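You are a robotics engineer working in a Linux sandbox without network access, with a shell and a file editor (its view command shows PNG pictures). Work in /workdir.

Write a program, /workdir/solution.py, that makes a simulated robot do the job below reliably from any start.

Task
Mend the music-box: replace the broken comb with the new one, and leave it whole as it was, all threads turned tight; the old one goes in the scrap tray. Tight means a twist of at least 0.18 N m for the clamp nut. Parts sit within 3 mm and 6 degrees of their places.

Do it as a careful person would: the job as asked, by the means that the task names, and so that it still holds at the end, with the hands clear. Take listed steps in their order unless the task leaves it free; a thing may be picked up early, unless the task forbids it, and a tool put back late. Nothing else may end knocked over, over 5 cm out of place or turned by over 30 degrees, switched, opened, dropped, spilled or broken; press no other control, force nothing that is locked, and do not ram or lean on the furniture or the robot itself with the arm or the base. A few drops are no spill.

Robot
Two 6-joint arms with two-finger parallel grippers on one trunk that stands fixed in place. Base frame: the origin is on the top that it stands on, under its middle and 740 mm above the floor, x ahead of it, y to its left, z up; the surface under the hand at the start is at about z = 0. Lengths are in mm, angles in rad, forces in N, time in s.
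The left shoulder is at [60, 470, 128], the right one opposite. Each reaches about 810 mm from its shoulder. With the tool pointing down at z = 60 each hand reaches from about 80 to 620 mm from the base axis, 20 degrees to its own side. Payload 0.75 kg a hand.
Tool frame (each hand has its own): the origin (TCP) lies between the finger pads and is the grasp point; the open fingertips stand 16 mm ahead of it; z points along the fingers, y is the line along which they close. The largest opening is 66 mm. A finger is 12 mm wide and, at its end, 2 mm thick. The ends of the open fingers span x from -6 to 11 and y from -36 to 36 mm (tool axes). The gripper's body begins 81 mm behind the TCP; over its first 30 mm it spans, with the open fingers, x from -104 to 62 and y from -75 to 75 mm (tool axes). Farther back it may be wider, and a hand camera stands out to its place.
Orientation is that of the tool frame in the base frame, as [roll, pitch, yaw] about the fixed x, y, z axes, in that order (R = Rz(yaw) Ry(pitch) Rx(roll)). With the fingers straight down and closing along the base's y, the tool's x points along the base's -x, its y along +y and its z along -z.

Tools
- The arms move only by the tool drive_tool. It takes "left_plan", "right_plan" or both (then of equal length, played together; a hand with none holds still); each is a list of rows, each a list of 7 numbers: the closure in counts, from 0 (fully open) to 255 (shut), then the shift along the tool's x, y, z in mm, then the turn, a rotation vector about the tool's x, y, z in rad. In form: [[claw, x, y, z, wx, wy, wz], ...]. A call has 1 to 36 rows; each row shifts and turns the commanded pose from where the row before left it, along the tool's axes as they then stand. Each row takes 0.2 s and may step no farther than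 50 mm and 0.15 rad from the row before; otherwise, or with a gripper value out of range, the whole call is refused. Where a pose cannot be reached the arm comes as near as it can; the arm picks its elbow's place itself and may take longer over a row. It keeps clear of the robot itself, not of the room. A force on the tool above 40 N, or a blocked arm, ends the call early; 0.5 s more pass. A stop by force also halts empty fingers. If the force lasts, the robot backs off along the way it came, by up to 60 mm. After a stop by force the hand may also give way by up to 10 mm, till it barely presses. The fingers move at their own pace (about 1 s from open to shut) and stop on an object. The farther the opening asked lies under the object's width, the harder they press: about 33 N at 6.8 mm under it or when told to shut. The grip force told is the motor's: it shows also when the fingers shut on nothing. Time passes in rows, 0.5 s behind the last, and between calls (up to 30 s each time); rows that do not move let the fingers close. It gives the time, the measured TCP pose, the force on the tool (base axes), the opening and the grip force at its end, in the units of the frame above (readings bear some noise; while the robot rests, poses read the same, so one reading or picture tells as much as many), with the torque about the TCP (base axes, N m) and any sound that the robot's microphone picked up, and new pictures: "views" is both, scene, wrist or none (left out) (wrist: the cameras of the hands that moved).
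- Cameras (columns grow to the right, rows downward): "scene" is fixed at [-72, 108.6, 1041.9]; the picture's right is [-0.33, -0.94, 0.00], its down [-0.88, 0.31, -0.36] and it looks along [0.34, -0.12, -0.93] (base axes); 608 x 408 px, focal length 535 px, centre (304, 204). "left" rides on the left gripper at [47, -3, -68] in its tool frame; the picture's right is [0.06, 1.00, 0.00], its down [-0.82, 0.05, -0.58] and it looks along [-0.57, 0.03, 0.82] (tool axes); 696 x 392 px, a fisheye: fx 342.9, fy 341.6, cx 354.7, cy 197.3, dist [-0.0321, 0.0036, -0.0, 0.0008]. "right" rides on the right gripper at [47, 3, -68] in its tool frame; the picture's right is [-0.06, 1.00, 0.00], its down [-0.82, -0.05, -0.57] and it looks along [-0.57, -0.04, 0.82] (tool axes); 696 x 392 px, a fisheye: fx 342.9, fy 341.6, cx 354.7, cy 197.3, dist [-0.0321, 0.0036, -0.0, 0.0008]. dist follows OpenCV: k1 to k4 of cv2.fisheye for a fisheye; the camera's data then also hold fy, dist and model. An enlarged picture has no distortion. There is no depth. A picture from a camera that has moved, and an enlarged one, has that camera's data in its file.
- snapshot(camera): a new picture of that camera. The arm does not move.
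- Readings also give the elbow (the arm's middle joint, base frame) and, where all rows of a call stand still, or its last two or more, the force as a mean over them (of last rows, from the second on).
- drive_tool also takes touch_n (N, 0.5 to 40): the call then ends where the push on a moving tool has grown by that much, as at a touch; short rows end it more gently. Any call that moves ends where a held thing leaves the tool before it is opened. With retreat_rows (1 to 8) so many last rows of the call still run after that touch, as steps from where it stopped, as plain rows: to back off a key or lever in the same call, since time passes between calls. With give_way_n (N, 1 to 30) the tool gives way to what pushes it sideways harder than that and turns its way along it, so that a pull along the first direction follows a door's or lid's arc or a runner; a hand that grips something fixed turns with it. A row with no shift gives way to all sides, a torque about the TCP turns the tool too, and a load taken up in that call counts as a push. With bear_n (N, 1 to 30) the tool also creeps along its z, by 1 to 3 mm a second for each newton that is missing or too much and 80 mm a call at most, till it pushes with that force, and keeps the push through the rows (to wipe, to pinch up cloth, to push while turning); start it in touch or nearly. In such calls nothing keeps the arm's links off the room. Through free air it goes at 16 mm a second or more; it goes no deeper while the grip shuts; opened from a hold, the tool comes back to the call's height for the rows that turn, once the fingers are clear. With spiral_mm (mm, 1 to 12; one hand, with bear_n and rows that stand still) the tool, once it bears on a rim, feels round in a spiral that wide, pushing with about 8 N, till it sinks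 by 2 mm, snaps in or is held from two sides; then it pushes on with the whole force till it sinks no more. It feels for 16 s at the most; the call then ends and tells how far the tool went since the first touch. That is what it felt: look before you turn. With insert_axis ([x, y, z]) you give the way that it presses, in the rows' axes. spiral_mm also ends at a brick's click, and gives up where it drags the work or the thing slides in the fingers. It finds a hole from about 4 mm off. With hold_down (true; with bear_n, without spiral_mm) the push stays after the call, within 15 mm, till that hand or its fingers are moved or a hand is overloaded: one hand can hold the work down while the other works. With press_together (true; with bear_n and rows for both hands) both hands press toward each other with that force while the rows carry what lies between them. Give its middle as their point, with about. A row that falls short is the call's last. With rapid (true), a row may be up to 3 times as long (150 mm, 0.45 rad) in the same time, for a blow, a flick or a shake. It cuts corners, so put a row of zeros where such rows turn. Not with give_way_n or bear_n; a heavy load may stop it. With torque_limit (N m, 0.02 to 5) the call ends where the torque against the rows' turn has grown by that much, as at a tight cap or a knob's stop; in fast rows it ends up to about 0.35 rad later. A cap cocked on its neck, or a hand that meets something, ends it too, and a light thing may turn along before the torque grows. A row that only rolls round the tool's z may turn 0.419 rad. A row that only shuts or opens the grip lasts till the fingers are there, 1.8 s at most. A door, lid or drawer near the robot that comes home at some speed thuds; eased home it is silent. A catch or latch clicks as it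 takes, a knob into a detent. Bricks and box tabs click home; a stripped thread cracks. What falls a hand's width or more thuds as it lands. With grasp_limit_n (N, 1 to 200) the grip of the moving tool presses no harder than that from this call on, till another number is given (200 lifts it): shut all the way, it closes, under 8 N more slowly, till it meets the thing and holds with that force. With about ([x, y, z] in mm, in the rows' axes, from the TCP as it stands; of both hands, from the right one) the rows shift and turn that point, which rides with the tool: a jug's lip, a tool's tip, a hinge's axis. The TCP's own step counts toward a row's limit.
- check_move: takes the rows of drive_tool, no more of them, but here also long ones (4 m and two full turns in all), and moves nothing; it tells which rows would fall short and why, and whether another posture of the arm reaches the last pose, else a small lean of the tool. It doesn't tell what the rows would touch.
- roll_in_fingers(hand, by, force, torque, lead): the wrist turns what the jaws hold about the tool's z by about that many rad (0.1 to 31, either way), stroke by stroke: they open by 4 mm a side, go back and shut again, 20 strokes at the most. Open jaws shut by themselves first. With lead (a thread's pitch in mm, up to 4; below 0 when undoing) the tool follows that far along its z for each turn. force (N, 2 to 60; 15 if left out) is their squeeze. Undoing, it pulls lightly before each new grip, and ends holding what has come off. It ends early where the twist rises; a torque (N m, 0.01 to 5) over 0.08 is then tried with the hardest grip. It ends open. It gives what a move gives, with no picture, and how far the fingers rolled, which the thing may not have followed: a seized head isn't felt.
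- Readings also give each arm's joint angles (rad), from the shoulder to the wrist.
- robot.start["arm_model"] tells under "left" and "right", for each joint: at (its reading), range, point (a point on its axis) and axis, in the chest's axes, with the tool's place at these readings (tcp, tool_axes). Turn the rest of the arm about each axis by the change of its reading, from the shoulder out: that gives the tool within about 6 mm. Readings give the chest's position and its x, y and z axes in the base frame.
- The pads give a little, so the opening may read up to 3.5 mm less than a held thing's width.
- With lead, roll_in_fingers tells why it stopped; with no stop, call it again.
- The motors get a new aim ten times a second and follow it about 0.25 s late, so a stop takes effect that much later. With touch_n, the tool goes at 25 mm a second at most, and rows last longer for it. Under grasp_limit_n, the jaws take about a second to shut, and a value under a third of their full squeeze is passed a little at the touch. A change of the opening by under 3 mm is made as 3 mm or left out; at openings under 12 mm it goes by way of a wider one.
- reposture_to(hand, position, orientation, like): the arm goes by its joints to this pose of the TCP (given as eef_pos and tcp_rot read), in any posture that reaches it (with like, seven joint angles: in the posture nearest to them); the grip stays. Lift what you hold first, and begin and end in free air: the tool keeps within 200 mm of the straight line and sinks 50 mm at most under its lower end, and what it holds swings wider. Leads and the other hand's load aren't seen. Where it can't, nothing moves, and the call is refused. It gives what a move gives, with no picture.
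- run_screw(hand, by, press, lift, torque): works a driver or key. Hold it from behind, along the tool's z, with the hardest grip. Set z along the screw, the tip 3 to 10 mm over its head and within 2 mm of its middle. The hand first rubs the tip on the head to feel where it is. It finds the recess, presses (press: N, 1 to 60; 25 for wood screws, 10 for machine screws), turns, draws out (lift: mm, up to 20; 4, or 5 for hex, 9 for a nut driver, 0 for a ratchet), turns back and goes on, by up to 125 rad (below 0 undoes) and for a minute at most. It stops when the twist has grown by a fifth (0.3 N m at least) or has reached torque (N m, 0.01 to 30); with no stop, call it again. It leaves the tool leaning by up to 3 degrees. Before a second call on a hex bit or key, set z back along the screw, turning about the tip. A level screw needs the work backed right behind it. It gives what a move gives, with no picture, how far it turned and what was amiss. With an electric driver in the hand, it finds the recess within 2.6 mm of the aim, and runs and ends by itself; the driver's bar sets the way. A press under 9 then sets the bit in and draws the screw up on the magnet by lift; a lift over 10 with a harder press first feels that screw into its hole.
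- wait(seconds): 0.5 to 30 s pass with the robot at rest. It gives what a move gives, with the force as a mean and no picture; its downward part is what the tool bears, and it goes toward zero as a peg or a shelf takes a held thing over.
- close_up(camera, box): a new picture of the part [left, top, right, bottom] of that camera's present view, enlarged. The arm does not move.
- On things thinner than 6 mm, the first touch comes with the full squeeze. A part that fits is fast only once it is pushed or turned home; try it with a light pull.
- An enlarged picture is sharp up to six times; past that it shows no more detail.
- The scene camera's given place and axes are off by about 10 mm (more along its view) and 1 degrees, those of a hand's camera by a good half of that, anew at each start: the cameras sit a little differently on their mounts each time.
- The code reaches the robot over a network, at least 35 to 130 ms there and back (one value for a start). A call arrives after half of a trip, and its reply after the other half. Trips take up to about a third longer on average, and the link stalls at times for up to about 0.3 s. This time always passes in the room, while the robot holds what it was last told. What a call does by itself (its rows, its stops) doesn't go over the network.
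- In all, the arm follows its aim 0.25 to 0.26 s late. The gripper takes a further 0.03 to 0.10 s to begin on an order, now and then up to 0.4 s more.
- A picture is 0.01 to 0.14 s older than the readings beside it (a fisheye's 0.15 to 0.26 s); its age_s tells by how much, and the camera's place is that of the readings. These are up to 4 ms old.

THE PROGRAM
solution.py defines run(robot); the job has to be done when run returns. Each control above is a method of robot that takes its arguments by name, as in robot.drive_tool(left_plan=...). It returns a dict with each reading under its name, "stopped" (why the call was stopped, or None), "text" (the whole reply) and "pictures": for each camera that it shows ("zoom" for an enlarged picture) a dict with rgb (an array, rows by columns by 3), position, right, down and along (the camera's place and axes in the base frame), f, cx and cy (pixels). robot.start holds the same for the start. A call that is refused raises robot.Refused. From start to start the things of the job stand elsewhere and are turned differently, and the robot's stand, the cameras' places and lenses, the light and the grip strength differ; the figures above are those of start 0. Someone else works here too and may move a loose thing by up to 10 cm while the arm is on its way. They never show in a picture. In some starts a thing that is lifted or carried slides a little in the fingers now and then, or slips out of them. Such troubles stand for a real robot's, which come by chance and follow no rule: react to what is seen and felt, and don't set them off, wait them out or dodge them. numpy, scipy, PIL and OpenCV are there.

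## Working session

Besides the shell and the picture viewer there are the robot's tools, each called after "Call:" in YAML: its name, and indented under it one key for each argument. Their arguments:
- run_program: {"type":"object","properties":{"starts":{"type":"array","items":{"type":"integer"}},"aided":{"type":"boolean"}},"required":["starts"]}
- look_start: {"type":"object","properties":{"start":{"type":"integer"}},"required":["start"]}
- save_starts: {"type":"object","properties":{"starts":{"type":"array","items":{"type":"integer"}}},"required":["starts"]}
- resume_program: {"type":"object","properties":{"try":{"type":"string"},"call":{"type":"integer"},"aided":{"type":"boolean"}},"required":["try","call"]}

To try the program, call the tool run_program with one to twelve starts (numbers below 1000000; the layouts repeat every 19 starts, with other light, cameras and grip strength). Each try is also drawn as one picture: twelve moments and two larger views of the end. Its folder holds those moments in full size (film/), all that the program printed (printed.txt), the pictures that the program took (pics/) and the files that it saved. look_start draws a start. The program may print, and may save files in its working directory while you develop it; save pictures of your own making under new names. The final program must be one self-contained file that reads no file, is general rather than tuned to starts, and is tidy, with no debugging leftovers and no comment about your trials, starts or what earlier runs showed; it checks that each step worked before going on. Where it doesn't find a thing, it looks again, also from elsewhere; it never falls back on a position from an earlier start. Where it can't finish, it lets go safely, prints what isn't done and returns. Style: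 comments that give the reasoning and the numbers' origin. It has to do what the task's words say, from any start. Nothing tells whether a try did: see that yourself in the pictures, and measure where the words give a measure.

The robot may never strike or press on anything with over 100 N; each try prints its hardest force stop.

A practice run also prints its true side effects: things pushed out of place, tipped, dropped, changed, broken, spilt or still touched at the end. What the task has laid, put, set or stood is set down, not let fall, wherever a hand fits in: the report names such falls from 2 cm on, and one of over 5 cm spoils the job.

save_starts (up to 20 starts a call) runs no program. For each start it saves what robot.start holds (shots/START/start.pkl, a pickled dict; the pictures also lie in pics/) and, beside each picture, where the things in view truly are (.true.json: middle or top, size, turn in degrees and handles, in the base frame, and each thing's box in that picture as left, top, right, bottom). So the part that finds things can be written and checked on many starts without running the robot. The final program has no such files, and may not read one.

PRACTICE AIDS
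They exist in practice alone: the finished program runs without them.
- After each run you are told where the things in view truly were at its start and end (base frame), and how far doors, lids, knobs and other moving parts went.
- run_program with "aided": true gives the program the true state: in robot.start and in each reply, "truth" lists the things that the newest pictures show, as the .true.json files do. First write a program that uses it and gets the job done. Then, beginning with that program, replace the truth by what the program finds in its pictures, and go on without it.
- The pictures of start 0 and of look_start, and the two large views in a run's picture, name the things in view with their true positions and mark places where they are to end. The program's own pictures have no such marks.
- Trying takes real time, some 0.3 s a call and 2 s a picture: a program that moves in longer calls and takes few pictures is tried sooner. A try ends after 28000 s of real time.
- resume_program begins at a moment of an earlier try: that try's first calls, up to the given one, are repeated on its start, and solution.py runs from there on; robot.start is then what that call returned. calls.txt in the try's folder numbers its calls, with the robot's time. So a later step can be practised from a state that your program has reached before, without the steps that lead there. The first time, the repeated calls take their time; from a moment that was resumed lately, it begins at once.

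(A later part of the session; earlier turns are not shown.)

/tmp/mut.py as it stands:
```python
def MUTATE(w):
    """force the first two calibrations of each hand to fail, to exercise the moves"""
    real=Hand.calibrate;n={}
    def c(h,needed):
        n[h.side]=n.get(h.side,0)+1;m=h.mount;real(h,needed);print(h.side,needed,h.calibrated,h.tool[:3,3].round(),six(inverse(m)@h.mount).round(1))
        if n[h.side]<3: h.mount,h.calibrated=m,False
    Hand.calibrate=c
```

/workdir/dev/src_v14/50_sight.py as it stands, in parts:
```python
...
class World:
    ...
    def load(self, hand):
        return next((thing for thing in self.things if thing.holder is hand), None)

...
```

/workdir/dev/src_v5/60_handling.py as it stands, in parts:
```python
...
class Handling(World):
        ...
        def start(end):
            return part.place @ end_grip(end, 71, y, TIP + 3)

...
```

```bash
cd /workdir && cat src/70_job.py
```

```text
# ---------------------------------------------------------------- the job

# The thread's pitch, and how far a nut travels on it.
PITCH, THREAD = 1.0, 6.0
# A stroke of the wrist runs from this roll to its opposite.
STROKE = 2.3
# The 0.18 N m asked for and a little more. The stop leaves out the wrist's friction and comes late, which adds 0.1 N m.
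# The pads slip at 0.3 to 0.4 N m, and they then walk off the nut, so they must not be asked for more.
TIGHT = 0.21
ATTEMPTS = 12


class Job(Handling):

    def calibrate(self, hand):
        """A right fit finds over 95 % of the fingers' outline, a wrong one under half. Against the dark beyond the
        table's edge less of it may show, so the hand then tries again farther in."""
        for needed, inward in ((0.85, 100), (0.75, 200), (0.6, 0)):
            hand.calibrate(needed)
            if hand.calibrated:
                return
            self.travel(hand, shift(y=-hand.sign * inward) @ hand.resting)
        raise Trouble(f'the {hand.side} camera does not see its fingers')

    def get_ready(self):
        """Finds everything before anything is taken apart."""
        for hand in self.hands:
            self.rest(hand)
        for hand in self.hands:
            if not hand.calibrated:
                self.calibrate(hand)
        for thing in (self.box, self.tray, self.new):
            if not thing.known:
                self.locate(thing)

    def way_to_nut(self, nut):
        ways = self.ways(nut, [nut.place, self.box.place @ nut.rest])
        if not ways:
            raise Trouble(f"the {nut.name} is out of the hands' reach")
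        return ways[0]

    def regrip(self, hand, nut, roll):
        """Takes a new grip on a nut at that roll of the wrist."""
        hand.open_to(nut.width + 12)
        hand.roll(roll - hand.roll_for(hand.read))
        off = (nut.place @ nut.grips[0] - hand.tool)[:3, 3]
        self.note(hand, 'regrip', nut, off)
        # Each stroke centres the hand on the nut, so only a drift in height has to be made up.
        if abs(off[2]) > 2:
            hand.nudge(z=0.55 * off[2])
        hand.open_to(0)
        if abs(hand.gap - nut.width) > 2.5:
            raise Trouble(f'the jaws shut to {hand.gap:.1f} mm on the {nut.name}')

    def stroke(self, hand, nut, roll, **options):
        """Turns a nut till the wrist is at that roll. Tells whether the torque stopped it."""
        start = hand.roll_for(hand.read)
        stopped = hand.roll(roll - start, rise=PITCH * (roll - start) / math.tau, **options)
        turned = hand.roll_for(hand.read) - start
        nut.local = shift(z=PITCH * turned / math.tau) @ nut.local
        self.note(hand, 'stroke', nut, np.r_[turned, nut.raised, hand.gap])
        if hand.gap < nut.width - 4 or stopped and 'torque' not in stopped:
            raise Trouble(f'the fingers have come off the {nut.name}')
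        return bool(stopped)

    def comes_off(self, hand):
        """Pulls at a nut, with too little force to move the box. Friction alone reads as up to 9 N while the arm rises."""
        start, told = hand.read[2, 3], hand.aim[2, 3]
        while hand.reading('force')[2] > -13 and hand.aim[2, 3] - told < 22:
            hand.nudge(z=2.5, step=1.25)
            self.note(hand, 'pull', self.box, np.r_[hand.read[2, 3] - start])
            if hand.read[2, 3] - start > 3.5:
                return True
        hand.nudge(z=hand.read[2, 3] - hand.aim[2, 3], step=3)
        return False

    def unscrew(self, hand, nut):
        """Turns a nut off its stud, and ends holding it."""
        hand.relax()
        for _ in range(15):
            self.regrip(hand, nut, -STROKE)
            if nut.raised < THREAD - 1:
                self.stroke(hand, nut, STROKE)
                continue
            # A nut that is pressed down sticks at the end of its thread.
            hand.nudge(z=3)
            self.stroke(hand, nut, STROKE, torque_limit=TIGHT)
            if nut.raised < THREAD + 0.3:
                hand.nudge(z=-3)
            elif self.comes_off(hand):
                nut.give(hand, inverse(nut.grips[0]))
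                nut.as_gripped = nut.local
                self.lift(hand, 10)
                return
        raise Trouble(f'the {nut.name} does not come off')

    def take_off(self, nut):
        if not nut.on_studs:
            # One that has fallen on the box or into the tray must not stay in the way.
            if nut.holder and np.linalg.norm((nut.place - self.box.place @ nut.rest)[:3, 3]) > 15:
                self.lay_aside(nut, [self.box.place @ nut.seat])
            return
        hand, grip = self.way_to_nut(nut)
        self.reach_for(hand, nut, grip)
        self.unscrew(hand, nut)

        def over_rest(height):
            return shift(z=height) @ self.box.place @ nut.rest @ inverse(nut.local)
        self.travel(hand, over_rest(50))
        self.line_up(hand, self.box, lambda: over_rest(12), lambda off: np.abs(off / [3, 3, 5, 0.03, 0.03, 0.3]).max())
        self.set_down(hand, self.box.place @ nut.rest, self.box)
        self.find(hand, nut)

    def take_off_bar(self):
        if self.bar.holder is self.box:
            self.lay_aside(self.bar, [self.box.place @ BAR_SEAT])

    def scrap(self):
        comb = self.old
        if comb.holder is not self.tray or tilt_of(comb.local) > 0.1:
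            spots = [flat(0, 0, turned, TRAY_FLOOR) @ shift(0, 5) for turned in (0, math.pi)]
            hand, grip, place = self.bring(comb, [self.tray.place @ spot for spot in spots])
            # The fingers need room at the end where they hold it.
            spot = inverse(self.tray.place) @ place @ shift(-7 * np.sign(grip[0, 3]))

            def over_tray(height):
                return shift(z=height) @ self.tray.place @ spot @ inverse(comb.local)
            self.travel(hand, over_tray(95) @ shift(45))
            self.line_up(hand, self.tray, lambda: over_tray(35), lambda off: np.abs(off / [4, 4, 8, 0.04, 0.04, 0.05]).max())
            self.set_down(hand, self.tray.place @ spot, self.tray)
            self.find(hand, comb)

    def hole_miss(self, part, seat):
        """How far the worse of a held part's holes is from where it would be on that seat."""
        holes = apply(inverse(part.seat), stud_points(part.seat[2, 3]))
        if isinstance(part, Nut):
            holes = np.zeros((1, 3))
        miss = apply(inverse(self.box.place) @ part.place, holes) - apply(seat, holes)
        self.note(part.holder, 'holes', part, miss.ravel())
        return np.linalg.norm(miss[:, :2], axis=1).max()

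    def hold_over_studs(self, hand, part, seat):
        def hover():
            return self.box.place @ shift(z=STUD_TOP + 5 - seat[2, 3]) @ seat @ inverse(part.local)
        self.line_up(hand, self.box, hover, lambda off: max(self.hole_miss(part, seat) / 0.7, abs(off[2]) / 2.5))

    def thread_on(self, hand, part):
        """Lowers the held comb or bar over the studs onto its seat.

        The holes leave half a millimetre, and the pictures can be off by one more. What sight leaves over is found by feel.
        """
        height = part.seat[2, 3]

        def gets_down():
            if height + 3.5 < self.foot(hand) < STUD_TOP - 4:
                # It is on the studs, and only rubs.
                self.lower(hand, height - 4, height + 8)
            # To be this low beside the studs, it would have to be 14 mm off. With the load in the way, the box can be
            # seen 8 mm wrong along its length and 6 mm in height.
            self.see(hand, self.box)
            return self.hole_miss(part, part.seat) < 11 and part.place[2, 3] < height + 8

        # Sight is least sure across the box, so after a miss the aim is moved that way.
        for aside in (0, -2, 2):
            self.hold_over_studs(hand, part, shift(0, aside) @ part.seat)
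            self.lower(hand, height - 4, STUD_TOP + 1.5)
            if gets_down():
                return
            hand.feel_down()
            if gets_down():
                return
            if self.foot(hand) < STUD_TOP - 4 and self.hole_miss(part, part.seat) < 7:
                # It has cocked itself on the studs and binds, and a pull would lift the box. Levelled, it goes a bit
                # farther, and it slides down the rest of the studs when the jaws open.
                hand.creep(levelled(part.place, part.place[:3, 3]) @ inverse(part.local), step=2, turn_step=0.02)
                if gets_down() or part.place[2, 3] < STUD_TOP - 8:
                    return
            self.lift(hand, STUD_TOP + 8 - self.foot(hand))
        raise Trouble(f'the {part.name} does not go onto the studs')

    def mount(self, part):
        if not part.seated:
            hand, grip, seat = self.bring(part, [self.box.place @ part.seat])
            self.travel(hand, shift(z=96 - seat[2, 3]) @ seat @ inverse(part.local) @ shift(120 - abs(grip[0, 3])))
            self.thread_on(hand, part)
            part.give(self.box, part.seat)
            self.let_go(hand, part)
            self.find(hand, part)
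        if not part.seated:
            raise Trouble(f'the {part.name} is not right down on its seat')

    def start_thread(self, hand, nut):
        """Sets the held nut on its stud and gives it a first turn. The jaws stay shut till a pull shows that it has caught.

        The stud's tip finds the hole from 2 mm off. A miss is most likely along the camera's view, the box's y.
        """
        for aside in ((0, 0), (0, 1.2), (0, -1.2), (0, 0), (1.2, 0), (-1.2, 0)):
            self.hold_over_studs(hand, nut, shift(*aside) @ nut.seat)
            if not nut.shows:
                raise Trouble(f'the {nut.name} has gone askew in the fingers')
            self.lower(hand, nut.seat[2, 3] + THREAD - 4, STUD_TOP + 1.5)
            # A nut that stands on the stud's tip is 2 mm higher than one that has gone on. Pressing would cock it.
            self.see(hand, self.box)
            self.note(hand, 'touch', nut, (inverse(self.box.place @ nut.seat) @ nut.place)[:3, 3])
            if nut.place[2, 3] > nut.seat[2, 3] + THREAD + 1.7:
                hand.nudge(z=8)
                continue
            hand.nudge(z=-2)
            angle = max(-1.5, 0.1 - ROLL_LIMIT - hand.roll_for(hand.read))
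            hand.roll(angle, step=0.2, torque_limit=TIGHT)
            self.check_hold(hand)
            if not self.comes_off(hand):
                nut.give(self.box, shift(z=THREAD + PITCH * angle / math.tau) @ nut.seat)
                return
            hand.nudge(z=6)
            hand.roll(-angle)
        raise Trouble(f'the {nut.name} does not catch on its thread')

    def screw_down(self, hand, nut):
        """Turns a nut in till the torque stops the hand."""
        for _ in range(12):
            self.regrip(hand, nut, STROKE)
            # A stop comes a quarter of a second late, so the last turn is made slowly.
            if self.stroke(hand, nut, -STROKE, step=0.15 if nut.raised < 1.6 else 0.35, torque_limit=TIGHT):
                return
        raise Trouble(f'the {nut.name} does not get tight')

    def screw_on(self, nut):
        if nut.on_studs:
            hand, grip = self.way_to_nut(nut)
        else:
            self.stand_up(nut)
            hand, grip, seat = self.bring(nut, [self.box.place @ nut.seat])
            self.travel(hand, shift(z=28) @ seat @ inverse(nut.local))
            self.start_thread(hand, nut)
            self.screw_down(hand, nut)
            self.let_go(hand, nut)
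        # It is tight if it is seen on its seat, and a new, well centred grip meets the torque at once.
        for _ in range(4):
            self.travel(hand, shift(z=25) @ nut.place @ grip)
            self.reach_for(hand, nut, grip)
            seated = nut.seated
            hand.open_to(0)
            stopped = self.stroke(hand, nut, hand.roll_for(hand.read) - 0.7, step=0.06, torque_limit=TIGHT)
            if not stopped:
                self.screw_down(hand, nut)
            self.let_go(hand, nut)
            if stopped and seated:
                return
        raise Trouble(f'the {nut.name} does not go down to the bar')

    def steps(self):
        return [('find the box, the tray and the new comb', self.get_ready),
                *[(f'take off the {nut.name}', functools.partial(self.take_off, nut)) for nut in self.nuts],
                ('take off the clamp bar', self.take_off_bar),
                ('put the broken comb in the scrap tray', self.scrap),
                ('fit the new comb', functools.partial(self.mount, self.new)),
                ('put back the clamp bar', functools.partial(self.mount, self.bar)),
                *[(f'tighten the {nut.name}', functools.partial(self.screw_on, nut)) for nut in self.nuts[::-1]]]

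    def persist(self, step, recover):
        """A step starts from what is known of the things, so after a mishap it can be tried anew. Tells whether it got done."""
        for attempt in range(ATTEMPTS):
            try:
                if attempt:
                    recover()
                step()
                return True
            except Exception as trouble:
                # A refused call, or sums that fail on an odd picture, are mishaps like any other.
                print(f'Trouble: {trouble}.')
        return False

    def withdraw(self):
        """Leaves the hands empty and clear of the work."""
        self.free_hands()
        for hand in self.hands:
            self.rest(hand)


def run(robot):
    job = Job(robot)
    to_do = job.steps()
    while to_do and job.persist(to_do[0][1], job.recover):
        to_do.pop(0)
    job.persist(job.withdraw, job.free_hands)
    print('Not done: ' + '; '.join(name for name, _ in to_do) + '.' if to_do else 'The music-box is mended.')
```

```bash
cd /workdir && rm -rf dev/src_v15 && cp -r src dev/src_v15 && cp solution.py dev/solution_v15.py && md5sum solution.py dev/solution_v15.py && grep -n "truth\|open(\|pickle\|imwrite\|\.save(" solution.py; grep -n "note(" solution.py | head
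```

```text
871708fb9622f8ec52e7e781fe7b1a5e  solution.py
871708fb9622f8ec52e7e781fe7b1a5e  dev/solution_v15.py
1384:        # A part that seems to end just over the table in truth stands on it.
```

Call:
run_program:
  starts: [190,191,192,193,194,195,196,197,198,199,200,201]

```text
start 190: the program ran to its end; ended at 892 s after 585 calls; force stops 0; side effects: none; picture: runs/095_start190/film.png
truly, at the start (base frame, mm): musical box middle [203.0, -20.0, 40.0], turned -65.0 degrees; new comb middle [418.0, -257.0, 5.0], turned -79.0 degrees; clamp bar middle [170.0, -35.0, 56.0], turned -65.0 degrees; clamp nut middle [153.0, 3.0, 67.0], turned -65.0 degrees; clamp nut middle [188.0, -73.0, 67.0], turned -65.0 degrees; broken comb middle [190.0, -26.0, 47.0], turned -65.0 degrees; scrap tray inside top [280.0, 302.0, 4.0], turned -104.0 degrees; leaflet middle [610.0, 67.0, 133.0], turned -81.0 degrees; scrap tray middle [280.0, 302.0, 13.0], turned -104.0 degrees
truly, at the end (base frame, mm): musical box middle [202.0, -19.0, 40.0], turned -66.0 degrees; new comb middle [189.0, -25.0, 47.0], turned -67.0 degrees; clamp bar middle [170.0, -32.0, 56.0], turned -66.0 degrees; clamp nut middle [152.0, 5.0, 67.0], turned 63.0 degrees; clamp nut middle [186.0, -72.0, 67.0], turned -72.0 degrees; broken comb middle [289.0, 292.0, 9.0], turned -104.0 degrees; scrap tray inside top [280.0, 302.0, 4.0], turned -104.0 degrees; scrap tray middle [280.0, 302.0, 13.0], turned -104.0 degrees
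The music-box is mended.

start 191: the program ran to its end; ended at 1017 s after 631 calls; force stops 0; side effects: none; picture: runs/095_start191/film.png
truly, at the start (base frame, mm): musical box middle [298.0, 88.0, 40.0], turned -119.0 degrees; new comb middle [210.0, -271.0, 5.0], turned -101.0 degrees; clamp bar middle [267.0, 105.0, 56.0], turned -119.0 degrees; clamp nut middle [287.0, 142.0, 67.0], turned -119.0 degrees; clamp nut middle [246.0, 69.0, 67.0], turned -119.0 degrees; broken comb middle [285.0, 95.0, 47.0], turned -119.0 degrees; scrap tray inside top [307.0, 392.0, 4.0], turned -76.0 degrees; scrap tray middle [307.0, 392.0, 13.0], turned -76.0 degrees; leaflet middle [583.0, 95.0, 133.0], turned -93.0 degrees
truly, at the end (base frame, mm): musical box middle [296.0, 90.0, 40.0], turned -120.0 degrees; new comb middle [284.0, 97.0, 47.0], turned -120.0 degrees; clamp bar middle [264.0, 108.0, 56.0], turned -120.0 degrees; clamp nut middle [287.0, 144.0, 67.0], turned -45.0 degrees; clamp nut middle [244.0, 72.0, 67.0], turned -68.0 degrees; broken comb middle [302.0, 399.0, 9.0], turned 103.0 degrees; scrap tray inside top [307.0, 392.0, 4.0], turned -76.0 degrees; scrap tray middle [307.0, 392.0, 13.0], turned -76.0 degrees
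Trouble: the new comb does not show between the fingers.
The music-box is mended.

start 192: the program ran to its end; ended at 924 s after 613 calls; force stops 0; side effects: none; picture: runs/095_start192/film.png
truly, at the start (base frame, mm): musical box middle [208.0, 96.0, 40.0], turned -88.0 degrees; new comb middle [278.0, -145.0, 5.0], turned -20.0 degrees; clamp bar middle [172.0, 95.0, 56.0], turned -88.0 degrees; clamp nut middle [171.0, 137.0, 67.0], turned -88.0 degrees; clamp nut middle [173.0, 53.0, 67.0], turned -88.0 degrees; broken comb middle [193.0, 96.0, 47.0], turned -88.0 degrees; scrap tray inside top [311.0, 406.0, 4.0], turned -73.0 degrees; scrap tray middle [311.0, 406.0, 13.0], turned -73.0 degrees
truly, at the end (base frame, mm): musical box middle [206.0, 98.0, 40.0], turned -89.0 degrees; new comb middle [192.0, 98.0, 47.0], turned -89.0 degrees; clamp bar middle [170.0, 98.0, 56.0], turned -89.0 degrees; clamp nut middle [169.0, 139.0, 67.0], turned 37.0 degrees; clamp nut middle [171.0, 55.0, 67.0], turned 25.0 degrees; broken comb middle [302.0, 414.0, 9.0], turned 105.0 degrees; scrap tray inside top [309.0, 406.0, 4.0], turned -74.0 degrees; scrap tray middle [309.0, 406.0, 13.0], turned -74.0 degrees
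Trouble: the jaws shut to 0.0 mm on the new comb.
The music-box is mended.

start 193: the program ran to its end; ended at 924 s after 617 calls; force stops 0; side effects: none; picture: runs/095_start193/film.png
truly, at the start (base frame, mm): musical box middle [234.0, -164.0, 40.0], turned -76.0 degrees; new comb middle [270.0, -414.0, 5.0], turned 144.0 degrees; clamp bar middle [200.0, -173.0, 56.0], turned -76.0 degrees; clamp nut middle [189.0, -132.0, 67.0], turned -76.0 degrees; clamp nut middle [210.0, -214.0, 67.0], turned -76.0 degrees; broken comb middle [220.0, -168.0, 47.0], turned -76.0 degrees; scrap tray inside top [211.0, 210.0, 4.0], turned -58.0 degrees; scrap tray middle [211.0, 210.0, 13.0], turned -58.0 degrees; leaflet middle [495.0, -82.0, 133.0], turned -88.0 degrees
truly, at the end (base frame, mm): musical box middle [233.0, -165.0, 40.0], turned -75.0 degrees; new comb middle [219.0, -169.0, 47.0], turned -76.0 degrees; clamp bar middle [199.0, -175.0, 56.0], turned -76.0 degrees; clamp nut middle [188.0, -134.0, 67.0], turned -120.0 degrees; clamp nut middle [209.0, -215.0, 67.0], turned -59.0 degrees; broken comb middle [212.0, 197.0, 9.0], turned 122.0 degrees; scrap tray inside top [211.0, 210.0, 4.0], turned -58.0 degrees; scrap tray middle [211.0, 210.0, 13.0], turned -58.0 degrees; leaflet middle [495.0, -82.0, 133.0], turned -88.0 degrees
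The music-box is mended.

start 194: the program ran to its end; ended at 1204 s after 810 calls; force stops 0; side effects: none; picture: runs/095_start194/film.png
truly, at the start (base frame, mm): musical box middle [291.0, -99.0, 40.0], turned -101.0 degrees; new comb middle [296.0, -357.0, 5.0], turned -132.0 degrees; clamp bar middle [256.0, -92.0, 56.0], turned -101.0 degrees; clamp nut middle [264.0, -51.0, 67.0], turned -101.0 degrees; clamp nut middle [248.0, -133.0, 67.0], turned -101.0 degrees; broken comb middle [277.0, -96.0, 47.0], turned -101.0 degrees; scrap tray inside top [253.0, 237.0, 4.0], turned -122.0 degrees; leaflet middle [547.0, -94.0, 133.0], turned -88.0 degrees; scrap tray middle [253.0, 237.0, 13.0], turned -122.0 degrees
truly, at the end (base frame, mm): musical box middle [288.0, -101.0, 40.0], turned -100.0 degrees; new comb middle [274.0, -97.0, 47.0], turned -99.0 degrees; clamp bar middle [252.0, -95.0, 56.0], turned -99.0 degrees; clamp nut middle [259.0, -53.0, 67.0], turned -147.0 degrees; clamp nut middle [245.0, -136.0, 67.0], turned 147.0 degrees; broken comb middle [258.0, 226.0, 9.0], turned -122.0 degrees; scrap tray inside top [253.0, 237.0, 4.0], turned -122.0 degrees; scrap tray middle [253.0, 237.0, 13.0], turned -122.0 degrees
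Trouble: the left nut does not catch on its thread.
Trouble: the fingers have come off the left nut.
The music-box is mended.

start 195: the program ran to its end; ended at 999 s after 671 calls; force stops 0; side effects: none; picture: runs/095_start195/film.png
truly, at the start (base frame, mm): musical box middle [268.0, -22.0, 40.0], turned -75.0 degrees; new comb middle [413.0, -294.0, 5.0], turned -124.0 degrees; clamp bar middle [234.0, -31.0, 56.0], turned -75.0 degrees; clamp nut middle [223.0, 9.0, 67.0], turned -75.0 degrees; clamp nut middle [245.0, -72.0, 67.0], turned -75.0 degrees; broken comb middle [254.0, -25.0, 47.0], turned -75.0 degrees; scrap tray inside top [208.0, 303.0, 4.0], turned -80.0 degrees; leaflet middle [560.0, 23.0, 133.0], turned -100.0 degrees; scrap tray middle [208.0, 303.0, 13.0], turned -80.0 degrees
truly, at the end (base frame, mm): musical box middle [267.0, -23.0, 40.0], turned -75.0 degrees; new comb middle [253.0, -28.0, 47.0], turned -75.0 degrees; clamp bar middle [232.0, -33.0, 56.0], turned -75.0 degrees; clamp nut middle [221.0, 8.0, 67.0], turned 22.0 degrees; clamp nut middle [243.0, -73.0, 67.0], turned -75.0 degrees; broken comb middle [202.0, 312.0, 9.0], turned 100.0 degrees; scrap tray inside top [208.0, 303.0, 4.0], turned -80.0 degrees; scrap tray middle [208.0, 303.0, 13.0], turned -80.0 degrees
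The music-box is mended.

start 196: the program ran to its end; ended at 901 s after 587 calls; force stops 0; side effects: none; picture: runs/095_start196/film.png
truly, at the start (base frame, mm): musical box middle [290.0, -92.0, 40.0], turned -68.0 degrees; new comb middle [386.0, -351.0, 5.0], turned 5.0 degrees; clamp bar middle [256.0, -106.0, 56.0], turned -68.0 degrees; clamp nut middle [241.0, -66.0, 67.0], turned -68.0 degrees; clamp nut middle [272.0, -145.0, 67.0], turned -68.0 degrees; broken comb middle [276.0, -98.0, 47.0], turned -68.0 degrees; scrap tray inside top [187.0, 234.0, 4.0], turned -121.0 degrees; leaflet middle [546.0, -46.0, 133.0], turned -90.0 degrees; scrap tray middle [187.0, 234.0, 13.0], turned -121.0 degrees
truly, at the end (base frame, mm): musical box middle [287.0, -95.0, 40.0], turned -68.0 degrees; new comb middle [273.0, -101.0, 47.0], turned -68.0 degrees; clamp bar middle [254.0, -109.0, 56.0], turned -67.0 degrees; clamp nut middle [238.0, -70.0, 67.0], turned -95.0 degrees; clamp nut middle [270.0, -147.0, 67.0], turned -73.0 degrees; broken comb middle [189.0, 243.0, 9.0], turned 59.0 degrees; scrap tray inside top [188.0, 232.0, 4.0], turned -120.0 degrees; scrap tray middle [188.0, 232.0, 13.0], turned -120.0 degrees
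The music-box is mended.

start 197: the program ran to its end; ended at 951 s after 616 calls; force stops 0; side effects: none; picture: runs/095_start197/film.png
truly, at the start (base frame, mm): musical box middle [241.0, 16.0, 40.0], turned -115.0 degrees; new comb middle [289.0, -271.0, 5.0], turned -109.0 degrees; clamp bar middle [208.0, 32.0, 56.0], turned -115.0 degrees; clamp nut middle [226.0, 70.0, 67.0], turned -115.0 degrees; clamp nut middle [191.0, -6.0, 67.0], turned -115.0 degrees; broken comb middle [228.0, 23.0, 47.0], turned -115.0 degrees; scrap tray inside top [280.0, 338.0, 4.0], turned -96.0 degrees; leaflet middle [532.0, 56.0, 133.0], turned -99.0 degrees; scrap tray middle [280.0, 338.0, 13.0], turned -96.0 degrees
truly, at the end (base frame, mm): musical box middle [241.0, 17.0, 40.0], turned -115.0 degrees; new comb middle [228.0, 23.0, 47.0], turned -115.0 degrees; clamp bar middle [209.0, 32.0, 56.0], turned -115.0 degrees; clamp nut middle [226.0, 71.0, 67.0], turned -44.0 degrees; clamp nut middle [191.0, -5.0, 67.0], turned 124.0 degrees; broken comb middle [277.0, 347.0, 9.0], turned 84.0 degrees; scrap tray inside top [280.0, 338.0, 4.0], turned -96.0 degrees; scrap tray middle [280.0, 338.0, 13.0], turned -96.0 degrees
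The music-box is mended.

start 198: the program ran to its end; ended at 913 s after 585 calls; force stops 0; side effects: none; picture: runs/095_start198/film.png
truly, at the start (base frame, mm): musical box middle [263.0, -7.0, 40.0], turned -95.0 degrees; new comb middle [190.0, -283.0, 5.0], turned -45.0 degrees; clamp bar middle [227.0, -4.0, 56.0], turned -95.0 degrees; clamp nut middle [231.0, 38.0, 67.0], turned -95.0 degrees; clamp nut middle [224.0, -45.0, 67.0], turned -95.0 degrees; broken comb middle [249.0, -5.0, 47.0], turned -95.0 degrees; scrap tray inside top [318.0, 322.0, 4.0], turned -65.0 degrees; leaflet middle [547.0, -36.0, 133.0], turned -90.0 degrees; scrap tray middle [318.0, 322.0, 13.0], turned -65.0 degrees
truly, at the end (base frame, mm): musical box middle [263.0, -7.0, 40.0], turned -95.0 degrees; new comb middle [248.0, -5.0, 47.0], turned -95.0 degrees; clamp bar middle [228.0, -4.0, 56.0], turned -94.0 degrees; clamp nut middle [231.0, 38.0, 67.0], turned 0.0 degrees; clamp nut middle [224.0, -46.0, 67.0], turned -120.0 degrees; broken comb middle [325.0, 318.0, 9.0], turned -63.0 degrees; scrap tray inside top [315.0, 322.0, 4.0], turned -64.0 degrees; scrap tray middle [315.0, 322.0, 13.0], turned -64.0 degrees
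The music-box is mended.

start 199: the program ran to its end; ended at 968 s after 614 calls; force stops 0; side effects: none; picture: runs/095_start199/film.png
truly, at the start (base frame, mm): musical box middle [278.0, -50.0, 40.0], turned -50.0 degrees; new comb middle [224.0, -317.0, 5.0], turned -101.0 degrees; clamp bar middle [251.0, -73.0, 56.0], turned -50.0 degrees; clamp nut middle [224.0, -41.0, 67.0], turned -50.0 degrees; clamp nut middle [278.0, -106.0, 67.0], turned -50.0 degrees; broken comb middle [267.0, -60.0, 47.0], turned -50.0 degrees; scrap tray inside top [230.0, 266.0, 4.0], turned -80.0 degrees; leaflet middle [621.0, 64.0, 133.0], turned -89.0 degrees; scrap tray middle [230.0, 266.0, 13.0], turned -80.0 degrees
truly, at the end (base frame, mm): musical box middle [276.0, -55.0, 40.0], turned -50.0 degrees; new comb middle [264.0, -64.0, 47.0], turned -51.0 degrees; clamp bar middle [248.0, -77.0, 56.0], turned -51.0 degrees; clamp nut middle [221.0, -45.0, 67.0], turned -24.0 degrees; clamp nut middle [275.0, -110.0, 67.0], turned -30.0 degrees; broken comb middle [237.0, 256.0, 9.0], turned -79.0 degrees; scrap tray inside top [227.0, 266.0, 4.0], turned -79.0 degrees; scrap tray middle [227.0, 266.0, 13.0], turned -79.0 degrees
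The music-box is mended.

start 200: the program ran to its end; ended at 1238 s after 836 calls; force stops 0; side effects: none; picture: runs/095_start200/film.png
truly, at the start (base frame, mm): musical box middle [287.0, -21.0, 40.0], turned -110.0 degrees; new comb middle [212.0, -338.0, 5.0], turned -74.0 degrees; clamp bar middle [253.0, -9.0, 56.0], turned -110.0 degrees; clamp nut middle [267.0, 31.0, 67.0], turned -110.0 degrees; clamp nut middle [239.0, -48.0, 67.0], turned -110.0 degrees; broken comb middle [273.0, -16.0, 47.0], turned -110.0 degrees; scrap tray inside top [318.0, 316.0, 4.0], turned -97.0 degrees; scrap tray middle [318.0, 316.0, 13.0], turned -97.0 degrees; leaflet middle [565.0, 27.0, 133.0], turned -96.0 degrees
truly, at the end (base frame, mm): musical box middle [286.0, -24.0, 40.0], turned -109.0 degrees; new comb middle [271.0, -19.0, 47.0], turned -109.0 degrees; clamp bar middle [251.0, -12.0, 56.0], turned -109.0 degrees; clamp nut middle [265.0, 28.0, 67.0], turned -21.0 degrees; clamp nut middle [238.0, -52.0, 67.0], turned 147.0 degrees; broken comb middle [321.0, 310.0, 9.0], turned -96.0 degrees; scrap tray inside top [317.0, 316.0, 4.0], turned -97.0 degrees; scrap tray middle [317.0, 316.0, 13.0], turned -97.0 degrees
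Trouble: the jaws shut to 0.0 mm on the new comb.
Trouble: the jaws shut to 0.0 mm on the new comb.
Trouble: the jaws shut to 0.0 mm on the new comb.
The music-box is mended.

start 201: the program ran to its end; ended at 977 s after 639 calls; force stops 0; side effects: none; picture: runs/095_start201/film.png
truly, at the start (base frame, mm): musical box middle [293.0, 14.0, 40.0], turned -46.0 degrees; new comb middle [232.0, -317.0, 5.0], turned 130.0 degrees; clamp bar middle [267.0, -11.0, 56.0], turned -46.0 degrees; clamp nut middle [238.0, 19.0, 67.0], turned -46.0 degrees; clamp nut middle [296.0, -42.0, 67.0], turned -46.0 degrees; broken comb middle [283.0, 3.0, 47.0], turned -46.0 degrees; scrap tray inside top [243.0, 359.0, 4.0], turned -117.0 degrees; leaflet middle [573.0, 35.0, 133.0], turned -88.0 degrees; scrap tray middle [243.0, 359.0, 13.0], turned -117.0 degrees
truly, at the end (base frame, mm): musical box middle [291.0, 14.0, 40.0], turned -48.0 degrees; new comb middle [281.0, 5.0, 47.0], turned -47.0 degrees; clamp bar middle [264.0, -10.0, 56.0], turned -47.0 degrees; clamp nut middle [236.0, 21.0, 67.0], turned 85.0 degrees; clamp nut middle [293.0, -41.0, 67.0], turned -10.0 degrees; broken comb middle [244.0, 369.0, 9.0], turned 63.0 degrees; scrap tray inside top [243.0, 359.0, 4.0], turned -116.0 degrees; scrap tray middle [243.0, 359.0, 13.0], turned -116.0 degrees
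The music-box is mended.
```

View /workdir/runs/095_start200/film.png

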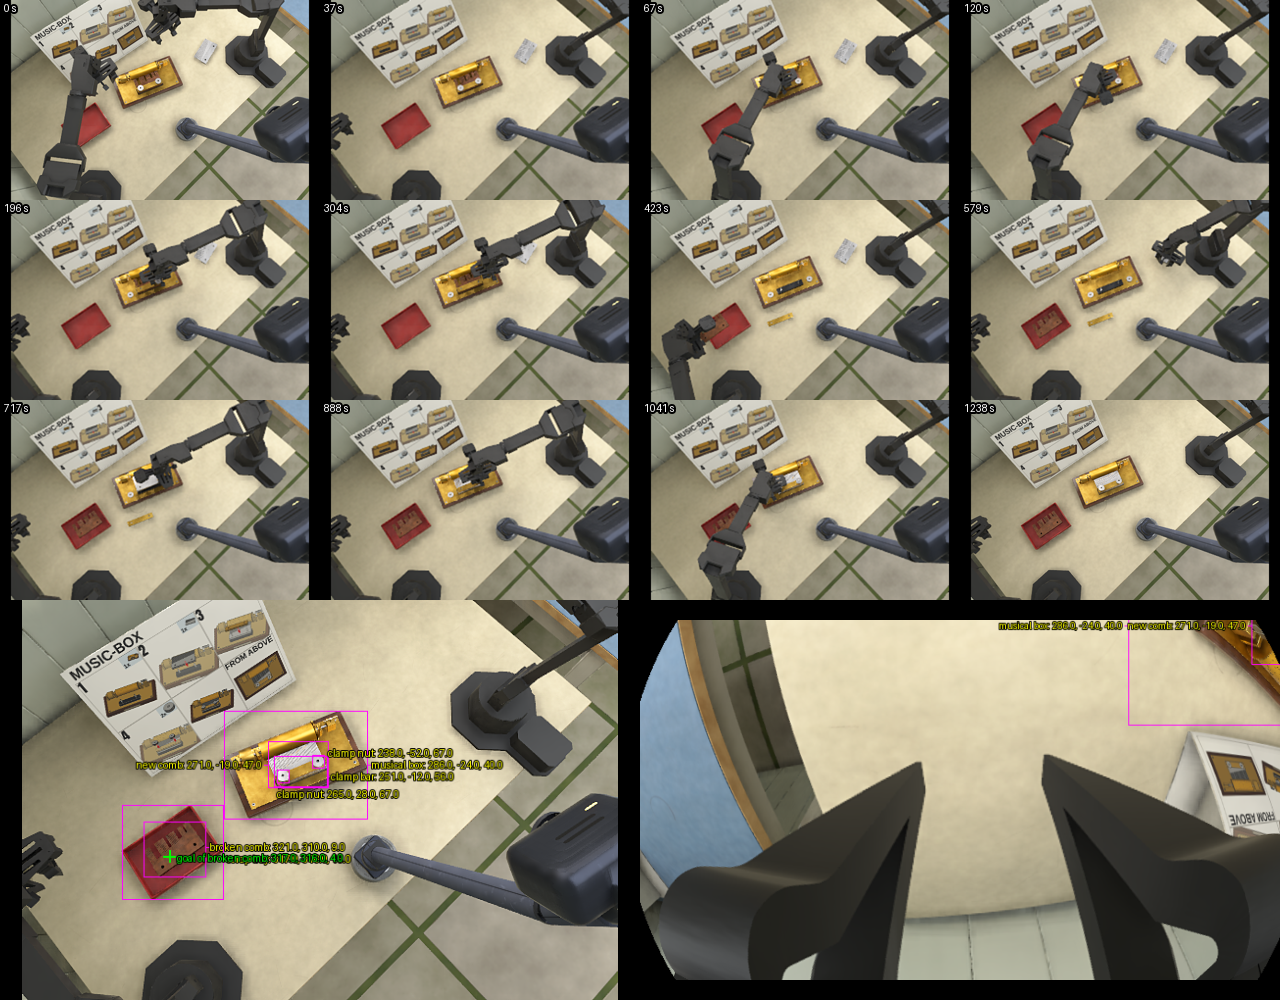

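```bash
cd /workdir; ls runs/095_start200; ls runs/095_start200/film; tail -32 runs/095_start200/calls.txt | cut -c1-260; cat dev/x27.py
```

```text
calls.txt
film
film.png
pics
printed.txt
solution.py
00_0s.png
01_37s.png
02_67s.png
03_120s.png
04_196s.png
05_304s.png
06_423s.png
07_579s.png
08_717s.png
09_888s.png
10_1041s.png
11_1238s.png
805 1194.4 s drive_tool
806 1195.5 s drive_tool
807 1196.5 s drive_tool
808 1197.9 s drive_tool
809 1199.1 s drive_tool
810 1200.5 s drive_tool
811 1201.7 s drive_tool
812 1205.2 s drive_tool
813 1206.0 s drive_tool
814 1207.1 s wait
815 1207.2 s snapshot
816 1210.2 s drive_tool
817 1211.3 s wait
818 1211.4 s snapshot
819 1214.4 s drive_tool
820 1215.5 s wait
821 1215.6 s snapshot
822 1218.6 s drive_tool
823 1219.7 s wait
824 1219.8 s snapshot
825 1221.6 s drive_tool
826 1222.4 s drive_tool
827 1223.4 s drive_tool
828 1226.1 s drive_tool
829 1227.1 s drive_tool
830 1228.3 s drive_tool
831 1229.3 s drive_tool
832 1230.5 s drive_tool
833 1231.8 s drive_tool
834 1232.5 s drive_tool
835 1234.4 s drive_tool
836 1238.2 s drive_tool
_withdraw=Job.withdraw
def _measure(w):
    if not getattr(w,'measured',0) and all(n.seated for n in w.nuts):
        w.measured=1
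        for nut in w.nuts:
            h,grip=w.way_to_nut(nut)
            w.travel(h,shift(z=25)@nut.place@grip);w.reach_for(h,nut,grip)
            way=1 if h.roll_for(h.read)<2.4 else 0
            if not way: h.roll(-1.0)
            # wrist friction, turning in free air
            T0=[]
            for _ in range(5): h.roll(0.03);T0.append(h.reading('wrist_torque')[2])
            h.open_to(0);r0=h.roll_for(h.read);R=[]
            for _ in range(14): h.roll(0.02);R.append((h.roll_for(h.read)-r0,h.reading('wrist_torque')[2]))
            R=np.array(R);log('UNDO',nut.name,np.array(T0),R.T)
            builtins.print('undo',nut.name,'peak %.2f free %.2f grip %.0f'%(np.abs(R[:,1]).max(),np.mean(T0[2:]),h.reading('grasp_force')))
            w.let_go(h,nut)
    _withdraw(w)
Job.withdraw=_measure
```

```bash
cd /workdir && cat dev/cold.py; cat dev/build.sh; sed -n 1,60p dev/x23.py; ls shots | tr '\n' ' '; for s in 190 191 192 193 194 195 196 197 198 199 200 201; do tail -1 runs/095_start$s/calls.txt; done
```

```text
# cold.py START STEP LAST 'python that sets the things' : resume build without a checkpoint (for real-build runs)
import sys,pickle,base64,subprocess
st=pickle.load(open(f'shots/{sys.argv[1]}/start.pkl','rb'));st.pop('pictures')
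open('/tmp/mut.py','w').write(f'''
import base64
def begin(robot,cls):
    robot=Counted(robot);st=pickle.loads(base64.b64decode({base64.b64encode(pickle.dumps(st))!r}));st.update(robot.start);robot.start=st
    return cls(robot),dict(k={sys.argv[2]})
def F(x,y,d): return flat(x,y,math.radians(d))
def MUTATE(w):
    for h in w.hands: h.calibrate(.6)
    {sys.argv[4]}
LAST={sys.argv[3]}
''')
subprocess.run(['sh','dev/build.sh','dev/x23.py','/tmp/mut.py'])
#!/bin/sh
# build.sh            -> real program;  build.sh dev/xN.py -> library + experiment
cd /workdir
if [ -z "$1" ]; then cat src/*.py | grep -v '^ *self\.note(' > solution.py; else cat src/*.py dev/xlib.py "$@" > solution.py; fi
python -m py_compile solution.py
import traceback,builtins
def run(robot):
    w,X=begin(robot,Job);steps=w.steps()
    def p(*a):
        builtins.print(f'[{k}@{w.left.robot.n}]',*a);log('!!!!',*a)
        if sys.exc_info()[0] not in(None,Trouble): log(traceback.format_exc());builtins.print('   ^^^ BUG')
    globals()['print']=p
    try:
        k=X.get('k',0)
        if 'MUTATE' in globals(): MUTATE(w)
        for k,(name,step) in enumerate(steps):
            if k<X.get('k',0): continue
            if k>globals().get('LAST',9): break
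            if any(t.lost_by for t in w.things): w.persist(w.recover,lambda:None)
            checkpoint(str(k),w,k=k);log('=====',k,name)
            if not w.persist(step,w.recover): print('GAVE UP');break
            tr(w.left,'comb','bar','nut','box')
        else: print('DONE')
        w.persist(w.withdraw,w.free_hands)
    except Exception as e:
        print('CRASH',repr(e));log(traceback.format_exc())
    finally: dump()
0 1 10 11 12 13 131 137 14 15 150 159 16 168 17 178 18 187 2 3 4 5 6 7 8 9 585 891.9 s drive_tool
631 1017.4 s drive_tool
613 924.4 s drive_tool
617 924.3 s drive_tool
810 1203.5 s drive_tool
671 999.4 s drive_tool
587 901.1 s drive_tool
616 950.9 s drive_tool
585 912.9 s drive_tool
614 968.3 s drive_tool
836 1238.2 s drive_tool
639 976.5 s drive_tool
```

Call:
save_starts:
  starts: [190,191,192,193,194,195,196,197,198,199,200,201]

```text
shots/190: start.pkl, pics/000_scene.true.json, pics/000_right.true.json, pics/000_left.true.json
shots/191: start.pkl, pics/000_scene.true.json, pics/000_right.true.json, pics/000_left.true.json
shots/192: start.pkl, pics/000_scene.true.json, pics/000_right.true.json, pics/000_left.true.json
shots/193: start.pkl, pics/000_scene.true.json, pics/000_right.true.json, pics/000_left.true.json
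shots/194: start.pkl, pics/000_scene.true.json, pics/000_right.true.json, pics/000_left.true.json
shots/195: start.pkl, pics/000_scene.true.json, pics/000_right.true.json, pics/000_left.true.json
shots/196: start.pkl, pics/000_scene.true.json, pics/000_right.true.json, pics/000_left.true.json
shots/197: start.pkl, pics/000_scene.true.json, pics/000_right.true.json, pics/000_left.true.json
shots/198: start.pkl, pics/000_scene.true.json, pics/000_right.true.json, pics/000_left.true.json
shots/199: start.pkl, pics/000_scene.true.json, pics/000_right.true.json, pics/000_left.true.json
shots/200: start.pkl, pics/000_scene.true.json, pics/000_right.true.json, pics/000_left.true.json
shots/201: start.pkl, pics/000_scene.true.json, pics/000_right.true.json, pics/000_left.true.json
```

```bash
cd /workdir && python - <<'E'
import pickle,hashlib
for s in range(190,202):
    st=pickle.load(open(f'shots/{s}/start.pkl','rb'))
    print(s,hashlib.md5(repr(st['arm_model']).encode()).hexdigest()[:6],st.get('chest position'))
print([k for k in st])
E
grep -n "robot.start\|\.start\b" solution.py; cat dev/xlib.py | head -70; grep -n "def locate" -A40 src/50_sight.py | head -90
```

```text
190 0a2751 [-0.1, -0.2, 128.0]
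191 8fff73 [-0.1, -0.0, 128.2]
192 4d3a70 [0.0, 0.0, 127.9]
193 8a9118 [0.0, 0.0, 128.1]
194 879271 [0.1, 0.0, 127.9]
195 418915 [0.0, 0.0, 128.1]
196 50fe2c [-0.0, 0.1, 128.0]
197 9e4636 [-0.1, 0.1, 127.9]
198 6b8e38 [-0.0, -0.1, 128.2]
199 9a46d4 [0.0, 0.0, 128.2]
200 3cb9d2 [-0.0, -0.2, 127.9]
201 1724a3 [0.0, -0.1, 128.1]
['stopped', 'text', 'time', 'left_eef_pos', 'left_tcp_rot', 'left_force', 'left_wrist_torque', 'left_finger_gap', 'left_grasp_force', 'left_joint angles', 'left_elbow', 'right_eef_pos', 'right_tcp_rot', 'right_force', 'right_wrist_torque', 'right_finger_gap', 'right_grasp_force', 'right_joint angles', 'right_elbow', 'chest position', 'chest axes', 'pictures', 'arm_model']
1142:        readings = dict(robot.start)

import pickle,sys
np.set_printoptions(precision=2,suppress=True,linewidth=220)
def things(r):
    d={}
    for t in r.get('truth',[]): d.setdefault(t['name'],[]).append(t)
    return d
def true_place(T,name,k=0):
    t=T[name][k];return flat(t['centre'][0],t['centre'][1],math.radians(t['yaw']),t['foot_top_z'][0])
def six(m): return np.r_[m[:3,3],turn_vector(m)*57.3]
def diff(a,b): return np.r_[a[:3,3]-b[:3,3],turn_vector(a[:3,:3]@b[:3,:3].T)*57.3]
LOG=open('log.txt','w')
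def log(*a): LOG.write(' '.join(map(str,a))+'\n');LOG.flush()
def say(h,tag,p=log):
    p(f"{tag} t={h.readings['time']} tool={h.tool[:3,3]} F={h.reading('force')} T={h.reading('wrist_torque')} gap={h.gap} gf={h.reading('grasp_force')} stop={h.readings['stopped']}")
META=[]
def dump(): pickle.dump(META,open('meta.pkl','wb'))
def state(w):
    who=lambda x: None if x is None else x.side if isinstance(x,Hand) else 'box' if isinstance(x,Box) else 'tray'
    return [(who(t.holder),t.local,who(t.seen_by),getattr(t,'as_gripped',None),getattr(t,'posture',0),who(t.lost_by)) for t in w.things]
def restore(w,st):
    W={None:None,'tray':w.tray,'box':w.box,'left':w.left,'right':w.right}
    for t,(h,l,s,g,*e) in zip(w.things,st):
        t.holder=W[h];t.local=l;t.seen_by=W[s];t.as_gripped=g
        if e and isinstance(t,Part): t.lie(e[0])
class Counted:
    def __init__(s,robot,n=0): s.r=robot;s.n=n;s.start=robot.start;s.Refused=robot.Refused
    def __getattr__(s,k):
        f=getattr(s.r,k)
        def g(**a):
            s.n+=1;r=f(**a)
            extra=[l for l in r['text'].split('\n') if l and not l.startswith(('stops so far','left_','right_','time','chest','left joints','right joints','Picture','picture'))]
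            if k not in('snapshot','close_up') and extra: log('   [%d %s]'%(s.n,k),' | '.join(extra).replace('the commanded pose','CP').replace('the force on the tool changed by as much as was asked','TOUCH')[:170])
            return r
        return g
def checkpoint(name,w,**extra):
    r=w.left.robot
    d=dict(n=r.n,st={k:v for k,v in w.left.readings.items() if k!='pictures'},hands=[{k:v for k,v in vars(h).items() if k not in('robot','readings')} for h in w.hands],things=state(w),extra=extra)
    pickle.dump(d,open(f'cp_{name}.pkl','wb'));log('CHECKPOINT',name,r.n)
def begin(robot,cls):
    if 'CP' in globals():
        import base64;d=pickle.loads(base64.b64decode(CP));robot=Counted(robot,d['n']);st=d['st'];st.update(robot.start);robot.start=st
        w=cls(robot);restore(w,d['things'])
        for h,v in zip(w.hands,d["hands"]):vars(h).update(v)
        return w,d['extra']
    return cls(Counted(robot)),{}
def tr(h,*names,p=log):
    p('   truth',[(t['name'],t['centre'],t['yaw'],t['tilt']) for t in h.readings.get('truth',[]) if any(n in t['name'] for n in names) and 'centre' in t])
_hlook=Hand.look
def _l(h):
    v=_hlook(h);META.append(dict(n=h.robot.n,side=h.side,pic=v.picture,camera=v.camera,clear=np.packbits(h.without_fingers(v).clear),tool=h.tool,read=h.read,mount=h.mount,gap=h.gap,truth=h.readings.get('truth'),fits=[]));return v
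Hand.look=_l

def _note(w,h,tag,t,f):
    if tag=='fallen':
        META[-1]['things']=state(w);META[-1]['fallen']=(w.things.index(t),f[:8]);META[-1]['box']=w.box.place
        log(f'  #{len(META)-1} fallen {h.side[0]} {t.name}',*[f'| {s:.2f} p{k} {p[:3,3].round(0)} h{heading_of(p)*57.3:.0f} t{tilt_of(p)*57.3:.0f}' for s,k,p in f[:3]]);tr(h,t.name.split()[-1]);return
    if not isinstance(f,Fit):
        log(f'  {tag} {t.name}',f if tag!='nestle' and tag!='down' else f*[1,1,1,57,57,57],'F',h.reading('force'),'T',h.reading('wrist_torque'),'z',round(h.tool[2,3],1));return
    META[-1]['things']=state(w);META[-1]['fits'].append((w.things.index(t),f.place,f.score))
    head=f'  #{len(META)-1} t={h.readings["time"]:.0f} {tag} {h.side[0]} {t.name} {f.score:.2f} n={f.count}'
    if tag=='held':
        g=min(t.grips+([t.turning_grip()] if isinstance(t,Nut) else []),key=lambda g:np.linalg.norm(six(g@t.local)))
        log(head,six(inverse(g)@inverse(f.place)@h.tool).round(1),'gap',h.gap)
    elif tag=='fallen': log(head,six(f.place).round(1));tr(h,t.name.split()[-1])
    elif tag=='part': log(head,six(inverse(w.box.place@t.seat)@f.place).round(1))
    else: log(head,'d',diff(inverse(f.place)@h.tool,inverse(t.place)@h.tool).round(1),'tcp',(inverse(f.place)@h.tool)[:3,3].round(1),'sp',(f.spread[:3]).round(2))
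World.note=_note

World.left=property(lambda w:w.hands[0]);World.right=property(lambda w:w.hands[1])
```

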